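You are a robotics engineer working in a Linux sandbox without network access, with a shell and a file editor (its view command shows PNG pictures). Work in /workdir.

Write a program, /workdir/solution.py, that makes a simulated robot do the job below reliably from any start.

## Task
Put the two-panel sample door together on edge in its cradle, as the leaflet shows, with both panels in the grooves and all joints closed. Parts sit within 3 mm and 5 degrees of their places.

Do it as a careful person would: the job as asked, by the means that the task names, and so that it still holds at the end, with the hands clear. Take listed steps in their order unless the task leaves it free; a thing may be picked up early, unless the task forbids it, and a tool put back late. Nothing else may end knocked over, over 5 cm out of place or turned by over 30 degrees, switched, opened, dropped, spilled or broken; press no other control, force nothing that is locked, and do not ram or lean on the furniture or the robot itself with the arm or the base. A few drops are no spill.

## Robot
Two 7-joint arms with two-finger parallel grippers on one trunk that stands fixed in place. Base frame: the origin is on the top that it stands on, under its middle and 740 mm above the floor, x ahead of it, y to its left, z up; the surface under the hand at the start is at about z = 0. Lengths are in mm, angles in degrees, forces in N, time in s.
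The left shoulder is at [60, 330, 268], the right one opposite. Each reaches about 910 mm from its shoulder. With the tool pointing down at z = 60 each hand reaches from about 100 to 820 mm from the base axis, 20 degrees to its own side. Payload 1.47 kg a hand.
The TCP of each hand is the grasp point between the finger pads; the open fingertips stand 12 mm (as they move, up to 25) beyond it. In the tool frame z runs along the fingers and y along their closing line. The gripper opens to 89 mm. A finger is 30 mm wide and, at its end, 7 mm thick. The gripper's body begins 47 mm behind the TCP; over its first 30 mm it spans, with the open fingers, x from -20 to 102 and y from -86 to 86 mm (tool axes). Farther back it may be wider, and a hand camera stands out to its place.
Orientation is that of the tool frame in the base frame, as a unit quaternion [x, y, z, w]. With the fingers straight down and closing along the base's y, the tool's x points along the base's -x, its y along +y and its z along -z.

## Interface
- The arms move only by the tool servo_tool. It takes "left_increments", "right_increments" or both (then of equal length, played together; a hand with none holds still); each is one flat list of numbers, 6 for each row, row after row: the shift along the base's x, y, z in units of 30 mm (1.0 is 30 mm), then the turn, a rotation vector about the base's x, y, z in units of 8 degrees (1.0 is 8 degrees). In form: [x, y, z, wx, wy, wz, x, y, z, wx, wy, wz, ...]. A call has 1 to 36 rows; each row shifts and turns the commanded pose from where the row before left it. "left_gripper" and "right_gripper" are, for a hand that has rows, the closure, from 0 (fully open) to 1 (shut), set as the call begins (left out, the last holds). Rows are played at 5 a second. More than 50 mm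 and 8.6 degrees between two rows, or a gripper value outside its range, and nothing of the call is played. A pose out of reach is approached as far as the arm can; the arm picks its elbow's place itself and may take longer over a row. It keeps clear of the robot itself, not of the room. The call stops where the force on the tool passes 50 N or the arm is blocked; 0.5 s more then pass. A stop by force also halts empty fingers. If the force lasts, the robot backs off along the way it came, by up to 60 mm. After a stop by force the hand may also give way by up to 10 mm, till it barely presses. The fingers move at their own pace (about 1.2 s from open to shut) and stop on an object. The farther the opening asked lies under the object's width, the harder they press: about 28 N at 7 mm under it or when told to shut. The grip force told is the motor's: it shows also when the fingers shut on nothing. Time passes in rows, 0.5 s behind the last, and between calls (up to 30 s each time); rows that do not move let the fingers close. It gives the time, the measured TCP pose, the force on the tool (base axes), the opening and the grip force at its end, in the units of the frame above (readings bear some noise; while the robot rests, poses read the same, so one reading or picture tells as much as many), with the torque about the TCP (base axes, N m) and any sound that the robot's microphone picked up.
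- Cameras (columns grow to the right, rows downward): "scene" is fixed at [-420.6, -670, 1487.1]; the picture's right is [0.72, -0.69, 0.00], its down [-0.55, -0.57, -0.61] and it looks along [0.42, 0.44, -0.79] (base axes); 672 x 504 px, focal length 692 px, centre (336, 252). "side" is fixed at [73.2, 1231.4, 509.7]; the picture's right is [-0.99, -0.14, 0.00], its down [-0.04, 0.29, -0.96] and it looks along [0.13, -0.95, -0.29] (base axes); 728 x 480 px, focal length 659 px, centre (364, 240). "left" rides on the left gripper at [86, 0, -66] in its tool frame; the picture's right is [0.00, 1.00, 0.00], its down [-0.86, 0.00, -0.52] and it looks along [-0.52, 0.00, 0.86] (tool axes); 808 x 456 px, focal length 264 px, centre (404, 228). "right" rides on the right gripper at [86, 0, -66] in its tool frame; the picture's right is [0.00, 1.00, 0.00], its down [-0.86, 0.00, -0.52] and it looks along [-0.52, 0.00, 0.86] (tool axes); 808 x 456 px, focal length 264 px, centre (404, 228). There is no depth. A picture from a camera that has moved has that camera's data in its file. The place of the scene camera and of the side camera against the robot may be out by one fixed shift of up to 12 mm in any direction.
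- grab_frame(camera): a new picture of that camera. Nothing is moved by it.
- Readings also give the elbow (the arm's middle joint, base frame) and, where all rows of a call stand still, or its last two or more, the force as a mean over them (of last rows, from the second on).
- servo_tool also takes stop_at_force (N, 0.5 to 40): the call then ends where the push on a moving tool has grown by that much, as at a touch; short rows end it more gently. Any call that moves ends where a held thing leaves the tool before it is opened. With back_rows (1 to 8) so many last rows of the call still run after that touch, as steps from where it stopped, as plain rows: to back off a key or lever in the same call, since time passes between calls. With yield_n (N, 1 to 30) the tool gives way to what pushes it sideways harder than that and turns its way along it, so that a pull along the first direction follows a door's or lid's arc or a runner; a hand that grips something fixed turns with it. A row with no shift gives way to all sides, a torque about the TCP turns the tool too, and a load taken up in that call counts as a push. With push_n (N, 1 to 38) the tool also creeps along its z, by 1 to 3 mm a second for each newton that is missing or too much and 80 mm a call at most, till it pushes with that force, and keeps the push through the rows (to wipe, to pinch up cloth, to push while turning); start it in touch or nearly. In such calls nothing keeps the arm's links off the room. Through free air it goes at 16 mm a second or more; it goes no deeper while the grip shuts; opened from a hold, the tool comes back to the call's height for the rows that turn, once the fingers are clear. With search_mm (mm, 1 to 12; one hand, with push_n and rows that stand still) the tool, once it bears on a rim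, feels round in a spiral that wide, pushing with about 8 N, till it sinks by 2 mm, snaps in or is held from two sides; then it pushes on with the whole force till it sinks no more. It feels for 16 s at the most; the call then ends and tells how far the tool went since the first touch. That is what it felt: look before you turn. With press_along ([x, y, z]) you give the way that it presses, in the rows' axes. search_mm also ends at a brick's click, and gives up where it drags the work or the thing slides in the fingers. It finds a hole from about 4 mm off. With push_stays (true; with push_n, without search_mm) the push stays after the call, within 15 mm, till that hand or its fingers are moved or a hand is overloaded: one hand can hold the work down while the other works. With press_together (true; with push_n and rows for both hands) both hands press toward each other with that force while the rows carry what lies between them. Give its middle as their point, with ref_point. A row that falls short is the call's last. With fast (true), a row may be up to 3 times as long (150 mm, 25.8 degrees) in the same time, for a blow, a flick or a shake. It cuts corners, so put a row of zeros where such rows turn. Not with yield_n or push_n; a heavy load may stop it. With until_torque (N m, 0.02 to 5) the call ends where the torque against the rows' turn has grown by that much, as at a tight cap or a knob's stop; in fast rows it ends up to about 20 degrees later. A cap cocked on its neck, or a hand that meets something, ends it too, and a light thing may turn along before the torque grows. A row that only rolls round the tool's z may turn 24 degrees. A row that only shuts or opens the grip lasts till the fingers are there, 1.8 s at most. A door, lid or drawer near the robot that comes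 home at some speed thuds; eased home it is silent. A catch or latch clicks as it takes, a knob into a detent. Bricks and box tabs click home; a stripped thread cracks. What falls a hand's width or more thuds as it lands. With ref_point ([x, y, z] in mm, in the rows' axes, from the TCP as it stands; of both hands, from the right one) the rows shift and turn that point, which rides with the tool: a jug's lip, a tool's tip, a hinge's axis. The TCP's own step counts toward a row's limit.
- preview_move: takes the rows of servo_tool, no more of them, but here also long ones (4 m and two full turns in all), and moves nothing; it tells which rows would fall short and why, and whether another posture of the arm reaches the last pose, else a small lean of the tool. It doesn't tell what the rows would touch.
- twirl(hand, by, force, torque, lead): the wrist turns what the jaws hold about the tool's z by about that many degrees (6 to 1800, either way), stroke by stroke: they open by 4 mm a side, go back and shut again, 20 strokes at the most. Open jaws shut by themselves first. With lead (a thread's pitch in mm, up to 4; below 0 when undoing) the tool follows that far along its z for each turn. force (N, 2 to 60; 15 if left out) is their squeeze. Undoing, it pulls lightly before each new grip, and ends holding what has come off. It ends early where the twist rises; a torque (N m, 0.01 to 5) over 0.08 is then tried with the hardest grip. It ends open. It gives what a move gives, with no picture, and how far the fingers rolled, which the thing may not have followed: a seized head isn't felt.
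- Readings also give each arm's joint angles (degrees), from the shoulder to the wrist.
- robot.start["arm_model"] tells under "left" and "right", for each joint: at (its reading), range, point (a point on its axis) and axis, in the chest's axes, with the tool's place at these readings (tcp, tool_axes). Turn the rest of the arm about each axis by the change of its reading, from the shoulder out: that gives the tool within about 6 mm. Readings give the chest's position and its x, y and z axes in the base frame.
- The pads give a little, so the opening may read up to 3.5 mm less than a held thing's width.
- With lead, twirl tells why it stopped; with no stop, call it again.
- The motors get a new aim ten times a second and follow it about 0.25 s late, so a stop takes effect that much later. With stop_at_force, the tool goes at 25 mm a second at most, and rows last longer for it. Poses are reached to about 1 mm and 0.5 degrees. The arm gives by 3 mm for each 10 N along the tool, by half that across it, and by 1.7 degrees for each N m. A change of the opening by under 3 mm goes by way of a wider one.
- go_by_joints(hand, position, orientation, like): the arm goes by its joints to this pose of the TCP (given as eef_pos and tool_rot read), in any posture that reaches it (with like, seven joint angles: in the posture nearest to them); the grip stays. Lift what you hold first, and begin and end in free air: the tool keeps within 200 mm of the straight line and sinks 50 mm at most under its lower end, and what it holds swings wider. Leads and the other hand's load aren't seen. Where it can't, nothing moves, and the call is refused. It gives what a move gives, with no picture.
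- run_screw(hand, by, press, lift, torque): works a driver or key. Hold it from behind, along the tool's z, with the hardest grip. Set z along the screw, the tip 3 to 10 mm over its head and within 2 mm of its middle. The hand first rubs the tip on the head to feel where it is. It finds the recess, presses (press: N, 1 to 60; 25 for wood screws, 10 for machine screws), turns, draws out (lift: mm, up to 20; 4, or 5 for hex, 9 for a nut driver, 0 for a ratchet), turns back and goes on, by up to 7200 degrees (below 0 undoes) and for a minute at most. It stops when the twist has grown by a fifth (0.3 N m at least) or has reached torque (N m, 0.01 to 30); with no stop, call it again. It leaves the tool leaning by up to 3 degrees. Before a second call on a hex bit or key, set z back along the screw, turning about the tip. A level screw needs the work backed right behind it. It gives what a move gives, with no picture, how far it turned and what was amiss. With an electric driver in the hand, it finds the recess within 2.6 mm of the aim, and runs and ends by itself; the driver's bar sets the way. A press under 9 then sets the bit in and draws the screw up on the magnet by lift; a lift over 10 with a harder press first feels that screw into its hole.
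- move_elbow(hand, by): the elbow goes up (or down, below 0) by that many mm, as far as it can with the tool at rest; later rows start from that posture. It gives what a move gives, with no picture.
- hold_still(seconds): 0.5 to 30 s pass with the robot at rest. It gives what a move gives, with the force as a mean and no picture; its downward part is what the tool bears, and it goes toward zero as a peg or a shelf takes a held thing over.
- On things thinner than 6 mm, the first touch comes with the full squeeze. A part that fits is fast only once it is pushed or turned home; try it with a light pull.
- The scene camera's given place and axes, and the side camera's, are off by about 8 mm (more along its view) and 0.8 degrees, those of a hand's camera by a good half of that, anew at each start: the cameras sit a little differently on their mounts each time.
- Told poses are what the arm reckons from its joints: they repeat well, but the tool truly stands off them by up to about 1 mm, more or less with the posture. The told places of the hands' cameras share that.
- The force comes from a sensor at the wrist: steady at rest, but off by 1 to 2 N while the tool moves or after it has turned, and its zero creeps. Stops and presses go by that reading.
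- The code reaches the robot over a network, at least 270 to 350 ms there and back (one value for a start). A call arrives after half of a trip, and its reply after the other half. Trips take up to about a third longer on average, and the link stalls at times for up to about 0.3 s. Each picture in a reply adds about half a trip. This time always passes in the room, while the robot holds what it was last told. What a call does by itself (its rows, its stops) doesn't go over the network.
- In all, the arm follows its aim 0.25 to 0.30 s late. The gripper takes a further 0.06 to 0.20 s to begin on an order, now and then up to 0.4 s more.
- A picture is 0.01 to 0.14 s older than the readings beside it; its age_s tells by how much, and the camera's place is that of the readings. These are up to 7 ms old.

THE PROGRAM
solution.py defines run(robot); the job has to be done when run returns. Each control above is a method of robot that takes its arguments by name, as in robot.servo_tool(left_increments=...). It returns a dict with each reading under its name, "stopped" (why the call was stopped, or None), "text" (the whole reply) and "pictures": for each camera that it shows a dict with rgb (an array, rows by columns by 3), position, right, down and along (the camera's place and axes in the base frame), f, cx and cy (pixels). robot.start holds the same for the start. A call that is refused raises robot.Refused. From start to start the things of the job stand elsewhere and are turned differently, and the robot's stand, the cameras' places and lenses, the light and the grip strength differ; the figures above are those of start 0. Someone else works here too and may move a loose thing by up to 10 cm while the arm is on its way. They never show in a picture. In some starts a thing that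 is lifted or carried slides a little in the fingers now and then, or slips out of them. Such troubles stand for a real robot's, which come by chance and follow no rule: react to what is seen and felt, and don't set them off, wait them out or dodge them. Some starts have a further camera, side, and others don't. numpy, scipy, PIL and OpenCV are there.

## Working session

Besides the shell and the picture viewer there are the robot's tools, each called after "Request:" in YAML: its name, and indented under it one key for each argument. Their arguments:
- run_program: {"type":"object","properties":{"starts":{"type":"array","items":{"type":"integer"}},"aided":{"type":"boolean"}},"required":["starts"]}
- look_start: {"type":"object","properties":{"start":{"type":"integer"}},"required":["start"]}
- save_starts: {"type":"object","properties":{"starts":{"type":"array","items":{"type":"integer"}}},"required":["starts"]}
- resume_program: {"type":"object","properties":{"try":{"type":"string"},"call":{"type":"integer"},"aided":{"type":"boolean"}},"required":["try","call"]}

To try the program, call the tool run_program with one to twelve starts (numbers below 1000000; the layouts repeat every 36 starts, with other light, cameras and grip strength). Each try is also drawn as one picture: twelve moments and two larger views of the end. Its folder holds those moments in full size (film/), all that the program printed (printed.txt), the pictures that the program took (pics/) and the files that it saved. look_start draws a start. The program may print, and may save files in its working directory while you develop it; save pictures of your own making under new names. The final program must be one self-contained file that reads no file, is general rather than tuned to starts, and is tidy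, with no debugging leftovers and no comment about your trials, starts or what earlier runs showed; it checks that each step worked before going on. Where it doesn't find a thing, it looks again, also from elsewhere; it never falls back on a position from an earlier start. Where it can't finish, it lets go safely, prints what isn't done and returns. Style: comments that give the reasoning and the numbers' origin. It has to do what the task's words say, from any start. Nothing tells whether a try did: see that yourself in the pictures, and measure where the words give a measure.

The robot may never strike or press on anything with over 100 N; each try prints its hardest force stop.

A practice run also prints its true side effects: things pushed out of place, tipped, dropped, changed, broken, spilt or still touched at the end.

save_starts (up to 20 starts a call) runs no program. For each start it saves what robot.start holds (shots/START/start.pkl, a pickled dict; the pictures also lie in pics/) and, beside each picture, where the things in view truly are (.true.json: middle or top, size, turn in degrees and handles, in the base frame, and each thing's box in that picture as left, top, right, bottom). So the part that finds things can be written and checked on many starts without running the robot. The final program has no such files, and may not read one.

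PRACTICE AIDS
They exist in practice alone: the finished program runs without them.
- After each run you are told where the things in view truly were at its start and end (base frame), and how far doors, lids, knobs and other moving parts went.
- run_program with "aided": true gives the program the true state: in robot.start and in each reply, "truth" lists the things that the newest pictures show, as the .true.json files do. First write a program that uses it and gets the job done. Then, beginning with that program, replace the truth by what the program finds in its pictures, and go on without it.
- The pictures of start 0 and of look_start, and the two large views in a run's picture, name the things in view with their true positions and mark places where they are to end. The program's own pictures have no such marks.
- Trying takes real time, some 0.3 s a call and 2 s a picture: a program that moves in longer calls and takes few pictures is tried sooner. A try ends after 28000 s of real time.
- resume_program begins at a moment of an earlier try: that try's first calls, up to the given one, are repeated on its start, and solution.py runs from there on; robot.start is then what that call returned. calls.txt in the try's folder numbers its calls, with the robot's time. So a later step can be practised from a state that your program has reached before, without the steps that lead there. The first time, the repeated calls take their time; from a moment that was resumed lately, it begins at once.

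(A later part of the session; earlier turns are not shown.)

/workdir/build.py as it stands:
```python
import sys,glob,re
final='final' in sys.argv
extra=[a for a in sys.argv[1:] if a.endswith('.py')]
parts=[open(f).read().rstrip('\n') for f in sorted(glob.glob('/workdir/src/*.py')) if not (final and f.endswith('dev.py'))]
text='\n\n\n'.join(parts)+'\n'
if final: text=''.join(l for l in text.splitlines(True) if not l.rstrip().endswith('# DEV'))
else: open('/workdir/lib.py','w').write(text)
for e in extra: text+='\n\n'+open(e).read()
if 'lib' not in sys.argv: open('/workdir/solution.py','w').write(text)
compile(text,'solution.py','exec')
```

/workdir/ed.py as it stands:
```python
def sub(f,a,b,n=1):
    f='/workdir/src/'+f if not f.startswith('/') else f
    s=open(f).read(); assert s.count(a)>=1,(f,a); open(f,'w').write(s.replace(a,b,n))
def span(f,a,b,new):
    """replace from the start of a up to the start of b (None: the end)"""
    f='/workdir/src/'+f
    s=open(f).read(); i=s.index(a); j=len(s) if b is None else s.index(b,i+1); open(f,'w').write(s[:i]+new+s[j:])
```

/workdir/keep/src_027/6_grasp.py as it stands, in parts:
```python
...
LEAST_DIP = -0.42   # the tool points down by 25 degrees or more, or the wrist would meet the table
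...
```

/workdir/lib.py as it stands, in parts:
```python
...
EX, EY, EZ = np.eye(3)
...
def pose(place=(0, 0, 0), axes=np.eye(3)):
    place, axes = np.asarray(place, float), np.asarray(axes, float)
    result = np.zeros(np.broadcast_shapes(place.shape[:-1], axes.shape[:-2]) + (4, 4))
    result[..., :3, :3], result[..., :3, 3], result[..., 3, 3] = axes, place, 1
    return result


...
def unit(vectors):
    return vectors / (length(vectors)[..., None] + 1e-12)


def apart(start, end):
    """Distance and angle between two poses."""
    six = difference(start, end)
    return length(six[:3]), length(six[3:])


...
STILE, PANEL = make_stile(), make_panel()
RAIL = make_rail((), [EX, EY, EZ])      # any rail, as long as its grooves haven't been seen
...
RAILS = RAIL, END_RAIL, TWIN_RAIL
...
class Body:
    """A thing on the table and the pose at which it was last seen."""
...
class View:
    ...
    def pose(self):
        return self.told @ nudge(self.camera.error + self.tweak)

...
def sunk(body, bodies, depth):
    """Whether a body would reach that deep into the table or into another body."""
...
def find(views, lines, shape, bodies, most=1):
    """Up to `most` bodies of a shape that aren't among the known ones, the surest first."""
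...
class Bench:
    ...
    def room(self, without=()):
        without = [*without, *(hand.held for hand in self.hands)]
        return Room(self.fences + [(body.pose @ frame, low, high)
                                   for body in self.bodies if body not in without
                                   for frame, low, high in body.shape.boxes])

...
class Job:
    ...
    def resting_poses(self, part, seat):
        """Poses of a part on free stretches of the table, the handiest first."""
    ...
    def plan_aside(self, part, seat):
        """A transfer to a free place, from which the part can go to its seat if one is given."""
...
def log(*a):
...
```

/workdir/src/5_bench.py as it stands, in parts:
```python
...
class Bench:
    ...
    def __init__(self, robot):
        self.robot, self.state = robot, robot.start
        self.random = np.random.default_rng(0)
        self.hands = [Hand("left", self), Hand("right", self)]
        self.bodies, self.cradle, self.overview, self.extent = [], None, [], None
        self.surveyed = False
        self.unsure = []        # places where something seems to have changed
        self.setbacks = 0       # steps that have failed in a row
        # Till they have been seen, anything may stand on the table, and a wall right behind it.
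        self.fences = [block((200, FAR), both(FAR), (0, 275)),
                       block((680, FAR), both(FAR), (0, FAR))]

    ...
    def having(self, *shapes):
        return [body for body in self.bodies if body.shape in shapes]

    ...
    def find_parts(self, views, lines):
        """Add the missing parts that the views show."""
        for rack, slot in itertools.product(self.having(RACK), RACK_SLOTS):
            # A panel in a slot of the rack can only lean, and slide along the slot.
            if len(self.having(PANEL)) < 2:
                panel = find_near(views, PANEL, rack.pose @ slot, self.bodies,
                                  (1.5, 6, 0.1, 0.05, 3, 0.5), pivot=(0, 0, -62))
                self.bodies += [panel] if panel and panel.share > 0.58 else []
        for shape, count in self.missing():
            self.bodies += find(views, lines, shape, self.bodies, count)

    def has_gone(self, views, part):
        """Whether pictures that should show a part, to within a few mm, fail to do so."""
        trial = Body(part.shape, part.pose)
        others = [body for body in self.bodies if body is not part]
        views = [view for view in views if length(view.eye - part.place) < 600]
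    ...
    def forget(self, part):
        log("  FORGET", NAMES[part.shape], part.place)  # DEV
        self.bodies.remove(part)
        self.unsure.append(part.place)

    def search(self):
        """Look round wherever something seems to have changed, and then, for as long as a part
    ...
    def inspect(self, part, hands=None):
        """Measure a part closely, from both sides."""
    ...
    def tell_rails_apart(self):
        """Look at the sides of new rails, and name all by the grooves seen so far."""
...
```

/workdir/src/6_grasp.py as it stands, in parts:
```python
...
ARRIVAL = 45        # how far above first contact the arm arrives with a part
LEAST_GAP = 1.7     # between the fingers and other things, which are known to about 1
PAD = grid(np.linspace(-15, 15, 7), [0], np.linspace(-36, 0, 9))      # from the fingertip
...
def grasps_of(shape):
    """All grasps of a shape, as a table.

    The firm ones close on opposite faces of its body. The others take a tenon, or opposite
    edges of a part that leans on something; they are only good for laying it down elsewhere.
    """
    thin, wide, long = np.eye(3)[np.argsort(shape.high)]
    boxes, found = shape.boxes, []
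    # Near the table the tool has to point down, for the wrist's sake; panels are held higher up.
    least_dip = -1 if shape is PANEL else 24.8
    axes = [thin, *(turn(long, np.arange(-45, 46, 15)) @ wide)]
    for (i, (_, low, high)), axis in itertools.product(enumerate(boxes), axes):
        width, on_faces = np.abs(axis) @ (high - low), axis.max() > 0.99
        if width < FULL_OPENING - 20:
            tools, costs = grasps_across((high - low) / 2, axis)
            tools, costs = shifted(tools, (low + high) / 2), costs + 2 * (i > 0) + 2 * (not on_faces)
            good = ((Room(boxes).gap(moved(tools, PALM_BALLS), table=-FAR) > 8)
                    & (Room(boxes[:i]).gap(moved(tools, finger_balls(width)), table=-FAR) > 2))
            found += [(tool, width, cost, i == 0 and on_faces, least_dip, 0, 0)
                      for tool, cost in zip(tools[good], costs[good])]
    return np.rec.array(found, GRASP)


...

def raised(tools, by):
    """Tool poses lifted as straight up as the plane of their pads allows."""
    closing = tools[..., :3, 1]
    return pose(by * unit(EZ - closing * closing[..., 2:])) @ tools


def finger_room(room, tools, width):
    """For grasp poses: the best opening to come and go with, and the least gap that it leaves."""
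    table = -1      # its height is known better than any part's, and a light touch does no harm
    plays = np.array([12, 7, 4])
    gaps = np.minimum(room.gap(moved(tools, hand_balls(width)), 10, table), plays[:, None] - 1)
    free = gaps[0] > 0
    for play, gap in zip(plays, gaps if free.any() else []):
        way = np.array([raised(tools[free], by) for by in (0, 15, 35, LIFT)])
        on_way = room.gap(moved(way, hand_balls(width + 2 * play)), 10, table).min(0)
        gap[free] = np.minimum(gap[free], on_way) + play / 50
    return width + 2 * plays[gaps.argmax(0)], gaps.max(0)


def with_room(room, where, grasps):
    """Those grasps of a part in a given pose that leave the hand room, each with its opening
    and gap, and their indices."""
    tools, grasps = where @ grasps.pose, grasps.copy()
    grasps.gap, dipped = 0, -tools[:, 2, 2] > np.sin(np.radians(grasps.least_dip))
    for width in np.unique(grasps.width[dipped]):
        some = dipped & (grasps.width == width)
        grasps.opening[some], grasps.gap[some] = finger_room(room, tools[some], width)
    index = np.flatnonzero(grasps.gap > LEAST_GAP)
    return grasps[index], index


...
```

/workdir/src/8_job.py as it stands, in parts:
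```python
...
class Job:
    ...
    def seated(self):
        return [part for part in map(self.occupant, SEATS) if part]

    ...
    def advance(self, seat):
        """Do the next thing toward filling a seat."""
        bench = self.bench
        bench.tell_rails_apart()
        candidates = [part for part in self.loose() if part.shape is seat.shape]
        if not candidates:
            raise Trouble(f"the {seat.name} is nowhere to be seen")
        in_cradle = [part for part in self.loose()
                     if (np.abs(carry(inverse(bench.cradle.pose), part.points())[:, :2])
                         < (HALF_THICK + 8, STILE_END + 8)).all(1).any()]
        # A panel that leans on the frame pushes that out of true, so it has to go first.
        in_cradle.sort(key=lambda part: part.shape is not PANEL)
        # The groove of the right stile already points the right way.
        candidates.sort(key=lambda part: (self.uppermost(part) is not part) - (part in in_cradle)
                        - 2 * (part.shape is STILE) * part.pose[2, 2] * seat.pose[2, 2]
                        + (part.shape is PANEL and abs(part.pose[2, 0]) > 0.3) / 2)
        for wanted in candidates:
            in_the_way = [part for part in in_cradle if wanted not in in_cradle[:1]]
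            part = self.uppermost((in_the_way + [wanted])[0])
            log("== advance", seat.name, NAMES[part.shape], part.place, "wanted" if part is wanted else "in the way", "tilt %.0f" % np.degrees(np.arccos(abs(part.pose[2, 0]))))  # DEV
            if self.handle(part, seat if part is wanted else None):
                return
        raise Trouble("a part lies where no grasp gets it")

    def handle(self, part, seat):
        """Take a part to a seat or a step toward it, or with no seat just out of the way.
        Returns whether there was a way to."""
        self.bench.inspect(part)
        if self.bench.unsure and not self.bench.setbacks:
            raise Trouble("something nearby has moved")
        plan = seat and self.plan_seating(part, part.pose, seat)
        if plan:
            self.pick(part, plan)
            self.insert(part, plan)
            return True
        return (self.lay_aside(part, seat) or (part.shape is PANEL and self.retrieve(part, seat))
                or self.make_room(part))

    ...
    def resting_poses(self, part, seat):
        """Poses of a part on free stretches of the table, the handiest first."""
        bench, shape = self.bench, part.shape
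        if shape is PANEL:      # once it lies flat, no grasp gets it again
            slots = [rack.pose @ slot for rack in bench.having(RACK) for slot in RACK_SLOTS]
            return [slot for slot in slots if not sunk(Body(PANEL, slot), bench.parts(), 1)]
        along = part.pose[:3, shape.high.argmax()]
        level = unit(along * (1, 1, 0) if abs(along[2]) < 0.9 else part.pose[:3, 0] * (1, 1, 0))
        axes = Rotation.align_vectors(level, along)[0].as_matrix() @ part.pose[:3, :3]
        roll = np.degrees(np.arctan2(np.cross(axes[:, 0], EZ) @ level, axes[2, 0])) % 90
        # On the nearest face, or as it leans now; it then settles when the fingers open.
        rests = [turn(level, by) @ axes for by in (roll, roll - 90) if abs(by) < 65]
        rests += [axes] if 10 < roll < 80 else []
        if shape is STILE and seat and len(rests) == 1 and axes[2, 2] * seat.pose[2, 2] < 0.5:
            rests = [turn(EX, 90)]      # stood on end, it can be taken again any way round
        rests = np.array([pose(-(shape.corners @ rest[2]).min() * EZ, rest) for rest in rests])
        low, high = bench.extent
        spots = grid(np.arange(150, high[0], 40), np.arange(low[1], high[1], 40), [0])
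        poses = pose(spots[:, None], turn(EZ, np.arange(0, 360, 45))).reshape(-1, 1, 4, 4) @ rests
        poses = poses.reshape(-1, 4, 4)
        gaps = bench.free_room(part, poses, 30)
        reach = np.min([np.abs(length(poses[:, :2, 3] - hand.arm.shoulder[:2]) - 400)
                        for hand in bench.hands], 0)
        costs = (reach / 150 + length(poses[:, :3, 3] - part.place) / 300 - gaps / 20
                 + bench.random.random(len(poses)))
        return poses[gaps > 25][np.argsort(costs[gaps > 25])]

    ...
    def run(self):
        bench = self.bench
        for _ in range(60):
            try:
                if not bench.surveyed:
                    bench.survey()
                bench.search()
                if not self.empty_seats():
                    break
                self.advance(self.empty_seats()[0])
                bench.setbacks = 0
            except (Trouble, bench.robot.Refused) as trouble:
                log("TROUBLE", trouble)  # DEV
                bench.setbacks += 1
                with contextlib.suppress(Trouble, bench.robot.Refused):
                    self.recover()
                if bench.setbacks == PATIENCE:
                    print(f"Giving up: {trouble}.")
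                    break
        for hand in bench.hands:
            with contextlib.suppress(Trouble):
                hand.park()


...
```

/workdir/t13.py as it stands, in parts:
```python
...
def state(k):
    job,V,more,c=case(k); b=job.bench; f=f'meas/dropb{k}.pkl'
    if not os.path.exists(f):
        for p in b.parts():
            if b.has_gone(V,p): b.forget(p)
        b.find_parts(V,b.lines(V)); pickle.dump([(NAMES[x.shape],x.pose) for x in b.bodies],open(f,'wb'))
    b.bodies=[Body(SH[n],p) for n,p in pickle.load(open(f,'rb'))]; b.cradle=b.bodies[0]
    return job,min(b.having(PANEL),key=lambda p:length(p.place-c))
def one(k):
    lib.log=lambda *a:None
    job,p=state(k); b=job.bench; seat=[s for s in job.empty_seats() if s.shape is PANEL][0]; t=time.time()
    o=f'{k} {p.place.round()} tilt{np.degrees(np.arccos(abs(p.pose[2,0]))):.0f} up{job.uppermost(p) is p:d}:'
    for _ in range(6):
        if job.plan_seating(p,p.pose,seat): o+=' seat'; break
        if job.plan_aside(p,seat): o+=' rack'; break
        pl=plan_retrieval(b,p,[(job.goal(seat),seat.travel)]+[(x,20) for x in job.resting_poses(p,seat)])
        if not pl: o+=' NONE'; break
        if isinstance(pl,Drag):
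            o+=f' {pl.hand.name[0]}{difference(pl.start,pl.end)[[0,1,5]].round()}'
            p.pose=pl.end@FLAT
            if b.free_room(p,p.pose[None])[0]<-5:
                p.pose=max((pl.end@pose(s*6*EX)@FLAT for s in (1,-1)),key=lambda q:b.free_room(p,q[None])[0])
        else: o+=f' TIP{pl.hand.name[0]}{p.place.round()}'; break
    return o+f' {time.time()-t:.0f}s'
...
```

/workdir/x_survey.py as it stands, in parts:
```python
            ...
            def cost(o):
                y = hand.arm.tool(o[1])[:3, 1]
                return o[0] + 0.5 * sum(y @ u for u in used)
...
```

```bash
cd /workdir && sed -i 's/difference(pl.start,pl.end)/difference(footprint(p),pl.end)/' t13.py && python3 - <<'E'
from ed import *
F='7_fallen.py'; J='8_job.py'; G='6_grasp.py'; B='5_bench.py'
sub(J,'''        bench.tell_rails_apart()
        candidates''','''        candidates''')
sub(J,'''                bench.search()
''','''                bench.search()
                bench.tell_rails_apart()
''')
sub(J,'''        self.bench.inspect(part)
        if self.bench.unsure and''','''        self.bench.inspect(part)
        if part in self.seated():       # it has sprung back
            return True
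        if self.bench.unsure and''')
sub(B,'''        self.unsure = []        # places where''','''        self.lost = []          # parts as they lay when they were last seen
        self.unsure = []        # places where''')
sub(B,'''        self.bodies.remove(part)
''','''        self.bodies.remove(part)
        self.lost.append(part)
''')
sub(B,'''            self.bodies += find(views, lines, shape, self.bodies, count)
''','''            self.bodies += find(views, lines, shape, self.bodies, count)
        # A rail that has merely been nudged has its grooves where they were.
        for rail, old, twin in itertools.product(self.having(RAIL), self.lost, RAIL.twins):
            if old.shape in RAILS and max(apart(rail.pose @ twin, old.pose)) < 15:
                rail.shape, rail.pose, rail.grooves = old.shape, rail.pose @ twin, old.grooves
''')
E
python3 build.py x_inject.py; timeout 550 python3 t13.py 0 3 4 5 8 9 15 16
```

```text
0 [ 465. -425. 49.] tilt55 up1: r[ 21. -159. 0.] NONE 68s
3 [382. 286. 53.] tilt44 up1: seat 1s
4 [467. 8. 30.] tilt28 up1: l[ -13. -134. 0.] r[-76. 6. -1.] r[ 0. 34. 0.] TIPl[378. -92. 3.] 5s
5 [358. 51. 87.] tilt60 up1: l[ -26. -171. 0.] r[ 0. 0. 90.] r[-0. 34. 0.] TIPl[332. -91. 3.] 8s
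8 [423. -46. 59.] tilt90 up1: seat 2s
9 [ 339. -398. 89.] tilt76 up1: seat 1s
15 [ 418. -501. 48.] tilt53 up1: r[ 6. -40. 0.] NONE 14s
16 [315. 112. 94.] tilt65 up1: rack 2s
```

```bash
cd /workdir && python3 - <<'E'
from ed import *
G='6_grasp.py'
span(G,'def raised','def finger_room','''def raised(tools, by):
    """Tool poses lifted as straight up as the plane of their pads allows. A nearly level tool
    draws back as well, since it's only used where there's no room above."""
    closing, along = tools[..., :3, 1], tools[..., :3, 2]
    up = unit(EZ - closing * closing[..., 2:])
    return pose(by * unit(up - 2 * along * (along[..., 2:] > -0.4))) @ tools


''')
E
python3 build.py x_inject.py; timeout 550 python3 t13.py 5 15 16; cat > t15.py <<'E'
from t14 import *
for k in (5,15):
    job,p=state(k); b=job.bench
    u=with_room(b.room([p]),p.pose,grasps_of(PANEL))[0]
    print(k,len(u),np.unique((p.pose@u.pose)[:,:3,2].round(2),axis=0),len(job.resting_poses(p,None)))
    job.plan_aside(p,None)
E
python3 t15.py
```

```text
5 [358. 51. 87.] tilt60 up1: l[ -26. -171. 0.] r[ 0. 0. 90.] r[-0. 34. 0.] TIPl[332. -91. 3.] 8s
15 [ 418. -501. 48.] tilt53 up1: r[ 6. -40. 0.] NONE 15s
16 [315. 112. 94.] tilt65 up1: rack 2s
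5 0 [] 0
15 0 [] 1
```

```bash
cd /workdir && python3 - <<'E'
from ed import *
G='6_grasp.py'; J='8_job.py'
sub(G,'along[..., 2:] > -0.4))','along[..., 2:] > -LEAST_DIP))')
sub(G,'''    # Near the table the tool has to point down, for the wrist's sake; panels are held higher up.
    least_dip = -1 if shape is PANEL else 24.8
''','''    least_dip = -0.01 if shape is PANEL else LEAST_DIP      # panels are held higher up
''')
sub(G,'np.sin(np.radians(grasps.least_dip))','grasps.least_dip')
sub(G,'LEAST_GAP =','LEAST_DIP = 0.45    # the tool points down by 27 degrees or more, or the wrist would meet the table\nLEAST_GAP =')
sub(J,'''            return [slot for slot in slots if not sunk(Body(PANEL, slot), bench.parts(), 1)]''','''            others = [other for other in bench.parts() if other is not part]
            return [slot for slot in slots if not sunk(Body(PANEL, slot), others, 1)]''')
E
python3 build.py x_inject.py; timeout 550 python3 t13.py 5 16; python3 t15.py; (python3 mock.py > meas/mockall.txt 2>&1 &) 
```

```text
5 [358. 51. 87.] tilt60 up1: l[ -26. -171. 0.] r[ 0. 0. 90.] r[-0. 34. 0.] TIPl[332. -91. 3.] 8s
16 [315. 112. 94.] tilt65 up1: rack 3s
5 0 [] 1
15 0 [] 1
```

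Request:
run_program:
  starts: [0,4,11,12,20,26,32,33]
  aided: true

```text
start 0: the program ran to its end; ended at 3617 s after 1573 calls; force stops 0; side effects: sd panel2 was dropped, not set down; sd panel1 was dropped, not set down; picture: runs/032_start0/film.png
truly, at the start (base frame, mm): grooved door stile middle [170.0, 212.0, 23.0], turned -82.0 degrees; grooved door stile middle [262.0, -175.0, 23.0], turned -89.0 degrees; door end rail middle [451.0, 292.0, 16.0], turned 80.0 degrees; twin-grooved door rail middle [533.0, 228.0, 10.0], turned 172.0 degrees; door end rail middle [373.0, 219.0, 86.0], turned 73.0 degrees; small primed panel middle [320.0, -250.0, 78.0], turned -90.0 degrees; small primed panel middle [390.0, -250.0, 78.0], turned -90.0 degrees; leaflet middle [579.0, -181.0, 133.0], turned -99.0 degrees; drilled jig plate middle [324.0, -675.0, 16.0], turned -90.0 degrees
truly, at the end (base frame, mm): grooved door stile middle [325.0, 70.0, 35.0], turned 90.0 degrees; grooved door stile middle [266.0, -175.0, 23.0], turned -91.0 degrees; door end rail middle [325.0, 218.0, 122.0], turned -90.0 degrees; twin-grooved door rail middle [325.0, 70.0, 122.0], turned -90.0 degrees; door end rail middle [325.0, -78.0, 122.0], turned 90.0 degrees; small primed panel middle [324.0, 143.0, 121.0], turned 90.0 degrees; small primed panel middle [437.0, -122.0, 3.0], turned -99.0 degrees; thick washer middle [240.0, -695.0, 24.0], turned -90.0 degrees; thick washer middle [240.0, -745.0, 24.0], turned -90.0 degrees
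solution.py:2075: RuntimeWarning: invalid value encountered in arccos
  log("== advance", seat.name, NAMES[part.shape], part.place, "wanted" if part is wanted else "in the way", "tilt %.0f" % np.degrees(np.arccos(abs(part.pose[2, 0]))))  # DEV
Giving up: the right panel is nowhere to be seen.
Not in place: right panel, top stile.

start 4: the program ran to its end; ended at 1357 s after 625 calls; force stops 0; side effects: none; picture: runs/032_start4/film.png
truly, at the start (base frame, mm): grooved door stile middle [252.0, 142.0, 23.0], turned -94.0 degrees; grooved door stile middle [230.0, -316.0, 23.0], turned -94.0 degrees; door end rail middle [101.0, -129.0, 10.0], turned 166.0 degrees; twin-grooved door rail middle [554.0, 29.0, 10.0], turned 126.0 degrees; door end rail middle [432.0, -105.0, 12.0], turned 67.0 degrees; small primed panel middle [321.0, -400.0, 78.0], turned -90.0 degrees; small primed panel middle [390.0, -400.0, 78.0], turned -90.0 degrees; leaflet middle [619.0, -372.0, 133.0], turned -91.0 degrees
truly, at the end (base frame, mm): grooved door stile middle [325.0, -80.0, 35.0], turned -90.0 degrees; grooved door stile middle [325.0, -80.0, 210.0], turned -90.0 degrees; door end rail middle [325.0, 68.0, 122.0], turned -90.0 degrees; twin-grooved door rail middle [325.0, -80.0, 122.0], turned 90.0 degrees; door end rail middle [325.0, -228.0, 122.0], turned 90.0 degrees; small primed panel middle [325.0, -6.0, 121.0], turned -90.0 degrees; small primed panel middle [325.0, -153.0, 121.0], turned -90.0 degrees
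solution.py:2075: RuntimeWarning: invalid value encountered in arccos
  log("== advance", seat.name, NAMES[part.shape], part.place, "wanted" if part is wanted else "in the way", "tilt %.0f" % np.degrees(np.arccos(abs(part.pose[2, 0]))))  # DEV
The door is together.

start 11: the program ran to its end; ended at 1821 s after 817 calls; force stops 0; side effects: none; picture: runs/032_start11/film.png
truly, at the start (base frame, mm): grooved door stile middle [160.0, 66.0, 23.0], turned -75.0 degrees; grooved door stile middle [255.0, -209.0, 23.0], turned -87.0 degrees; door end rail middle [572.0, 214.0, 10.0], turned -24.0 degrees; twin-grooved door rail middle [479.0, 386.0, 10.0], turned 128.0 degrees; door end rail middle [537.0, -4.0, 10.0], turned 81.0 degrees; small primed panel middle [321.0, -350.0, 78.0], turned -90.0 degrees; small primed panel middle [390.0, -350.0, 78.0], turned -90.0 degrees; leaflet middle [542.0, -336.0, 133.0], turned -99.0 degrees
truly, at the end (base frame, mm): grooved door stile middle [325.0, -30.0, 35.0], turned -90.0 degrees; grooved door stile middle [255.0, -209.0, 23.0], turned -87.0 degrees; door end rail middle [325.0, 118.0, 122.0], turned -91.0 degrees; twin-grooved door rail middle [325.0, -30.0, 122.0], turned -90.0 degrees; door end rail middle [325.0, -178.0, 122.0], turned 91.0 degrees; small primed panel middle [324.0, 45.0, 121.0], turned 90.0 degrees; small primed panel middle [477.0, -249.0, 51.0], turned -101.0 degrees
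Giving up: the right panel is nowhere to be seen.
Not in place: right panel, top stile.

start 12: the program ran to its end; ended at 1058 s after 509 calls; force stops 0; side effects: none; picture: runs/032_start12/film.png
truly, at the start (base frame, mm): grooved door stile middle [112.0, 717.0, 23.0], turned -133.0 degrees; grooved door stile middle [230.0, 231.0, 23.0], turned -75.0 degrees; door end rail middle [575.0, 695.0, 10.0], turned -55.0 degrees; twin-grooved door rail middle [179.0, 495.0, 10.0], turned -47.0 degrees; door end rail middle [461.0, 612.0, 10.0], turned -116.0 degrees; small primed panel middle [320.0, 150.0, 78.0], turned -90.0 degrees; small primed panel middle [389.0, 150.0, 78.0], turned -90.0 degrees; leaflet middle [526.0, 338.0, 133.0], turned -90.0 degrees; drilled jig plate middle [324.0, -275.0, 16.0], turned -90.0 degrees
truly, at the end (base frame, mm): grooved door stile middle [325.0, 469.0, 35.0], turned -90.0 degrees; grooved door stile middle [230.0, 231.0, 23.0], turned -75.0 degrees; door end rail middle [324.0, 617.0, 122.0], turned -90.0 degrees; twin-grooved door rail middle [325.0, 469.0, 122.0], turned 90.0 degrees; door end rail middle [325.0, 322.0, 122.0], turned 90.0 degrees; small primed panel middle [320.0, 150.0, 78.0], turned -90.0 degrees; small primed panel middle [395.0, 648.0, 22.0], turned -162.0 degrees
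solution.py:2075: RuntimeWarning: invalid value encountered in arccos
  log("== advance", seat.name, NAMES[part.shape], part.place, "wanted" if part is wanted else "in the way", "tilt %.0f" % np.degrees(np.arccos(abs(part.pose[2, 0]))))  # DEV
Giving up: the part didn't come up freely.
Not in place: left panel, right panel, top stile.

start 20: the program ran to its end; ended at 1513 s after 703 calls; force stops 0; side effects: none; picture: runs/032_start20/film.png
truly, at the start (base frame, mm): grooved door stile middle [190.0, 542.0, 23.0], turned -132.0 degrees; grooved door stile middle [151.0, 132.0, 23.0], turned -97.0 degrees; door end rail middle [472.0, 328.0, 10.0], turned -85.0 degrees; twin-grooved door rail middle [229.0, 277.0, 10.0], turned -4.0 degrees; door end rail middle [536.0, 554.0, 10.0], turned -7.0 degrees; small primed panel middle [320.0, -50.0, 78.0], turned -90.0 degrees; small primed panel middle [390.0, -50.0, 78.0], turned -90.0 degrees; leaflet middle [588.0, 49.0, 133.0], turned -99.0 degrees
truly, at the end (base frame, mm): grooved door stile middle [325.0, 270.0, 35.0], turned 90.0 degrees; grooved door stile middle [325.0, 271.0, 210.0], turned -90.0 degrees; door end rail middle [325.0, 418.0, 122.0], turned -90.0 degrees; twin-grooved door rail middle [325.0, 270.0, 122.0], turned 90.0 degrees; door end rail middle [325.0, 123.0, 122.0], turned 90.0 degrees; small primed panel middle [325.0, 197.0, 121.0], turned -90.0 degrees; small primed panel middle [325.0, 345.0, 121.0], turned 90.0 degrees; thick washer middle [240.0, -545.0, 24.0], turned -90.0 degrees; thick washer middle [240.0, -495.0, 24.0], turned -90.0 degrees
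The door is together.

start 26: the program ran to its end; ended at 1810 s after 853 calls; force stops 0; side effects: sd panel2 was dropped, not set down; sd panel1 was dropped, not set down; picture: runs/032_start26/film.png
truly, at the start (base frame, mm): grooved door stile middle [118.0, 88.0, 23.0], turned 74.0 degrees; grooved door stile middle [181.0, -318.0, 23.0], turned -98.0 degrees; door end rail middle [366.0, -6.0, 10.0], turned -177.0 degrees; twin-grooved door rail middle [459.0, 71.0, 10.0], turned -9.0 degrees; door end rail middle [319.0, 352.0, 10.0], turned 82.0 degrees; small primed panel middle [271.0, -400.0, 78.0], turned -90.0 degrees; small primed panel middle [340.0, -400.0, 78.0], turned -90.0 degrees; leaflet middle [490.0, -396.0, 133.0], turned -81.0 degrees
truly, at the end (base frame, mm): grooved door stile middle [275.0, -80.0, 35.0], turned 90.0 degrees; grooved door stile middle [275.0, -79.0, 210.0], turned -90.0 degrees; door end rail middle [275.0, 68.0, 122.0], turned -90.0 degrees; twin-grooved door rail middle [275.0, -80.0, 122.0], turned 90.0 degrees; door end rail middle [275.0, -227.0, 122.0], turned 90.0 degrees; small primed panel middle [275.0, -154.0, 121.0], turned 90.0 degrees; small primed panel middle [275.0, -7.0, 121.0], turned 90.0 degrees
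solution.py:2075: RuntimeWarning: invalid value encountered in arccos
  log("== advance", seat.name, NAMES[part.shape], part.place, "wanted" if part is wanted else "in the way", "tilt %.0f" % np.degrees(np.arccos(abs(part.pose[2, 0]))))  # DEV
The door is together.

start 32: the program ran to its end; ended at 2040 s after 916 calls; force stops 0; side effects: none; picture: runs/032_start32/film.png
truly, at the start (base frame, mm): grooved door stile middle [112.0, 574.0, 23.0], turned 67.0 degrees; grooved door stile middle [217.0, 134.0, 23.0], turned -84.0 degrees; door end rail middle [413.0, 369.0, 10.0], turned -176.0 degrees; twin-grooved door rail middle [549.0, 498.0, 10.0], turned -45.0 degrees; door end rail middle [419.0, 560.0, 10.0], turned -122.0 degrees; small primed panel middle [320.0, 50.0, 78.0], turned -90.0 degrees; small primed panel middle [390.0, 50.0, 78.0], turned -90.0 degrees; leaflet middle [578.0, 187.0, 133.0], turned -87.0 degrees
truly, at the end (base frame, mm): grooved door stile middle [325.0, 370.0, 35.0], turned -90.0 degrees; grooved door stile middle [231.0, 40.0, 23.0], turned 95.0 degrees; door end rail middle [325.0, 222.0, 122.0], turned 90.0 degrees; twin-grooved door rail middle [325.0, 370.0, 122.0], turned -90.0 degrees; door end rail middle [325.0, 518.0, 122.0], turned -90.0 degrees; small primed panel middle [325.0, 445.0, 121.0], turned 90.0 degrees; small primed panel middle [513.0, 238.0, 58.0], turned -88.0 degrees
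solution.py:2075: RuntimeWarning: invalid value encountered in arccos
  log("== advance", seat.name, NAMES[part.shape], part.place, "wanted" if part is wanted else "in the way", "tilt %.0f" % np.degrees(np.arccos(abs(part.pose[2, 0]))))  # DEV
Giving up: the right panel is nowhere to be seen.
Not in place: right panel, top stile.

start 33: the program ran to its end; ended at 1490 s after 681 calls; force stops 0; side effects: none; picture: runs/032_start33/film.png
truly, at the start (base frame, mm): grooved door stile middle [629.0, 476.0, 23.0], turned 75.0 degrees; grooved door stile middle [160.0, 174.0, 23.0], turned -94.0 degrees; door end rail middle [385.0, 727.0, 28.0], turned -119.0 degrees; twin-grooved door rail middle [155.0, 683.0, 10.0], turned -51.0 degrees; door end rail middle [173.0, 468.0, 10.0], turned 22.0 degrees; small primed panel middle [320.0, 50.0, 78.0], turned -90.0 degrees; small primed panel middle [390.0, 50.0, 78.0], turned -90.0 degrees; leaflet middle [536.0, 3.0, 133.0], turned -94.0 degrees
truly, at the end (base frame, mm): grooved door stile middle [325.0, 370.0, 35.0], turned -90.0 degrees; grooved door stile middle [160.0, 174.0, 23.0], turned -94.0 degrees; door end rail middle [324.0, 518.0, 122.0], turned -90.0 degrees; twin-grooved door rail middle [324.0, 371.0, 122.0], turned 90.0 degrees; door end rail middle [325.0, 223.0, 122.0], turned 90.0 degrees; small primed panel middle [324.0, 445.0, 121.0], turned 90.0 degrees; small primed panel middle [420.0, 200.0, 23.0], turned -4.0 degrees
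Giving up: a part lies where no grasp gets it.
Not in place: right panel, top stile.
```

```bash
cd /workdir; cat > dr.sh <<'E'
#!/bin/sh
# what happened after the first injected drop
for s in $2; do echo "--- $s"; sed -n '/INJECTED/,$p' runs/$1_start$s/log.txt | grep -E "INJECTED|TROUBLE|advance|dragged|\] pick|FORGET" | sed -e 's/ t[0-9]* u[0-9]*\]//; s/array//g; s/\.[0-9]*//g; s/cost.*width//; s/== advance//;s/TROUBLE/!/;s/ -0 / 0 /g;s/\[ /[/g;s/ \]/]/g' | grep -v "has slipped" | cut -c2-${W:-90} | head -${N:-30}; done
E
chmod +x dr.sh; ./dr.sh 032 "0 11 12"; grep -v "7/7.* nowatch[0-9]* *$" meas/mockall.txt | cut -c1-200; wc -l meas/mockall.txt
```

```text
--- 0
c328 p83 INJECTED 0 [427 -96 231]
c331 p83 FORGET panel [427 -97 231]
c346 p88  left panel panel [320 -250 78] wanted tilt 88
c354 p90 pick left  6 to [325 143 121] 30 30
c370 p92 INJECTED 0 [305 -168 261]
c373 p92 FORGET panel [305 -168 261]
c390 p97  left panel panel [479 -148 47] wanted tilt 39
c409 p101 dragged [-16 270 0 0 0 8] off None
c504 p130  left panel panel [203 -12 26] wanted tilt 26
c522 p134 dragged [-21 19 0 0 0 0] off [11 0 0 0 0 1]
c604 p158  left panel panel [194 7 3] wanted tilt 0
c628 p162 dragged [0 0 0 0 0 0] off [-1 0 0 0 0 1]
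c722 p191 FORGET stile [262 -175 22]
c722 p191  left panel panel [192 8 2] wanted tilt 0
c747 p195 dragged [-6 60 0 0 0 0] off [-4 -1 0 0 0 -1]
c827 p219  left panel panel [183 65 3] wanted tilt 0
c854 p223 dragged [3 0 0 0 0 -86] off [1 5 0 0 0 2]
c934 p247  left panel panel [189 70 3] wanted tilt 0
c954 p251 dragged [31 0 0 0 0 -2] off [-6 0 0 0 0 0]
c1035 p275  left panel panel [215 69 3] wanted tilt 0
c1045 p277 pick right  6 to [325 143 121] 89 30
c1170 p311 ! the right panel is nowhere to be seen
c1250 p335 ! the right panel is nowhere to be seen
c1330 p359 ! the right panel is nowhere to be seen
c1411 p383 ! the right panel is nowhere to be seen
c1491 p407 ! the right panel is nowhere to be seen
c1571 p431 ! the right panel is nowhere to be seen
--- 11
c284 p67 INJECTED 0 [321 -350 200]
c287 p67 FORGET panel [321 -350 200]
c304 p72  left panel panel [388 -349 78] wanted tilt 88
c310 p74 pick right  6 to [324 44 121] 30 30
c322 p76 INJECTED 0 [428 -227 208]
c325 p76 FORGET panel [428 -227 207]
c340 p81  left panel panel [324 -316 78] wanted tilt 87
c348 p83 pick left  6 to [324 44 121] 30 30
c390 p93  right panel panel [469 -284 58] wanted tilt 53
c410 p97 dragged [-7 239 0 -0 0 8] off None
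c505 p126 ! the right panel is nowhere to be seen
c545 p138  right panel panel [528 -176 66] wanted tilt 60
c555 p141 ! a part lies where no grasp gets it
c555 p141  right panel panel [527 -176 67] wanted tilt 60
c568 p145 FORGET panel [527 -176 67]
c568 p145 ! a part is no longer where it was
c652 p170 ! the right panel is nowhere to be seen
c732 p194 ! the right panel is nowhere to be seen
c812 p218 ! the right panel is nowhere to be seen
--- 12
c316 p75 INJECTED 0 [342 527 316]
c319 p75 FORGET panel [342 527 316]
c334 p80  left panel panel [392 650 23] wanted tilt 20
c341 p82 pick left  6 to [388 151 78] 14 30
c351 p84 ! the part didn't come up freely
c354 p84 FORGET panel [332 662 41]
c370 p89  left panel panel [393 648 23] wanted tilt 20
c377 p91 pick left  6 to [388 151 78] 14 30
c388 p93 ! the part didn't come up freely
c391 p93 FORGET panel [332 657 41]
c408 p98  left panel panel [392 648 23] wanted tilt 20
c416 p100 pick left  6 to [388 151 78] 14 30
c427 p102 ! the part didn't come up freely
c430 p102 FORGET panel [324 659 43]
c446 p107  left panel panel [392 649 23] wanted tilt 20
c453 p109 pick left  6 to [388 151 78] 14 30
c463 p111 ! the part didn't come up freely
c466 p111 FORGET panel [323 663 45]
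c483 p116  left panel panel [393 647 23] wanted tilt 20
c492 p118 pick left  6 to [388 151 78] 14 30
c503 p120 ! the part didn't come up freely
c506 p120 FORGET panel [326 654 44]
/workdir/lib.py:2075: RuntimeWarning: invalid value encountered in arccos
  log("== advance", seat.name, NAMES[part.shape], part.place, "wanted" if part is wanted else "in the way", "tilt %.0f" % np.degrees(np.arccos(abs(part.pose[2, 0]))))  # DEV
3: 7/7 t701 pics98 picks7 cpu279 nopath0 nowatch0 ['hit211']  
/workdir/lib.py:2075: RuntimeWarning: invalid value encountered in arccos
  log("== advance", seat.name, NAMES[part.shape], part.place, "wanted" if part is wanted else "in the way", "tilt %.0f" % np.degrees(np.arccos(abs(part.pose[2, 0]))))  # DEV
/workdir/lib.py:2075: RuntimeWarning: invalid value encountered in arccos
  log("== advance", seat.name, NAMES[part.shape], part.place, "wanted" if part is wanted else "in the way", "tilt %.0f" % np.degrees(np.arccos(abs(part.pose[2, 0]))))  # DEV
/workdir/lib.py:2075: RuntimeWarning: invalid value encountered in arccos
  log("== advance", seat.name, NAMES[part.shape], part.place, "wanted" if part is wanted else "in the way", "tilt %.0f" % np.degrees(np.arccos(abs(part.pose[2, 0]))))  # DEV
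/workdir/lib.py:2075: RuntimeWarning: invalid value encountered in arccos
  log("== advance", seat.name, NAMES[part.shape], part.place, "wanted" if part is wanted else "in the way", "tilt %.0f" % np.degrees(np.arccos(abs(part.pose[2, 0]))))  # DEV
/workdir/lib.py:2075: RuntimeWarning: invalid value encountered in arccos
  log("== advance", seat.name, NAMES[part.shape], part.place, "wanted" if part is wanted else "in the way", "tilt %.0f" % np.degrees(np.arccos(abs(part.pose[2, 0]))))  # DEV
/workdir/lib.py:2075: RuntimeWarning: invalid value encountered in arccos
  log("== advance", seat.name, NAMES[part.shape], part.place, "wanted" if part is wanted else "in the way", "tilt %.0f" % np.degrees(np.arccos(abs(part.pose[2, 0]))))  # DEV
27: 7/7 t717 pics103 picks7 cpu142 nopath7 nowatch0  ['the left arm finds no clear way'] 
/workdir/lib.py:2075: RuntimeWarning: invalid value encountered in arccos
  log("== advance", seat.name, NAMES[part.shape], part.place, "wanted" if part is wanted else "in the way", "tilt %.0f" % np.degrees(np.arccos(abs(part.pose[2, 0]))))  # DEV
/workdir/lib.py:2075: RuntimeWarning: invalid value encountered in arccos
  log("== advance", seat.name, NAMES[part.shape], part.place, "wanted" if part is wanted else "in the way", "tilt %.0f" % np.degrees(np.arccos(abs(part.pose[2, 0]))))  # DEV
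32: 7/7 t679 pics98 picks7 cpu91 nopath0 nowatch0 ['hit301']  
54 meas/mockall.txt
```

```bash
cd /workdir; ls; wc -l src/*; cat build.py
```

```text
base.py
build.py
data.py
dr.sh
drops.py
e.py
ed.py
expl.py
keep
kin.py
lg.sh
lib.py
meas
mkresume.py
mock.py
mont.py
pics
runs
shots
solution.py
src
start0
t1.py
t10.py
t11.py
t12.py
t13.py
t14.py
t15.py
t2.py
t3.py
t4.py
t5.py
t6.py
t7.py
t8.py
t9.py
tr.sh
v
x.py
x_inject.py
x_lay.py
x_state.py
x_survey.py
x_util.py
   282 src/1_geometry.py
   550 src/2_vision.py
   322 src/3_arm.py
   202 src/4_robot.py
   268 src/5_bench.py
   158 src/6_grasp.py
   195 src/7_fallen.py
   407 src/8_job.py
    53 src/9_dev.py
  2437 total
import sys,glob,re
final='final' in sys.argv
extra=[a for a in sys.argv[1:] if a.endswith('.py')]
parts=[open(f).read().rstrip('\n') for f in sorted(glob.glob('/workdir/src/*.py')) if not (final and f.endswith('dev.py'))]
text='\n\n\n'.join(parts)+'\n'
if final: text=''.join(l for l in text.splitlines(True) if not l.rstrip().endswith('# DEV'))
else: open('/workdir/lib.py','w').write(text)
for e in extra: text+='\n\n'+open(e).read()
if 'lib' not in sys.argv: open('/workdir/solution.py','w').write(text)
compile(text,'solution.py','exec')
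```

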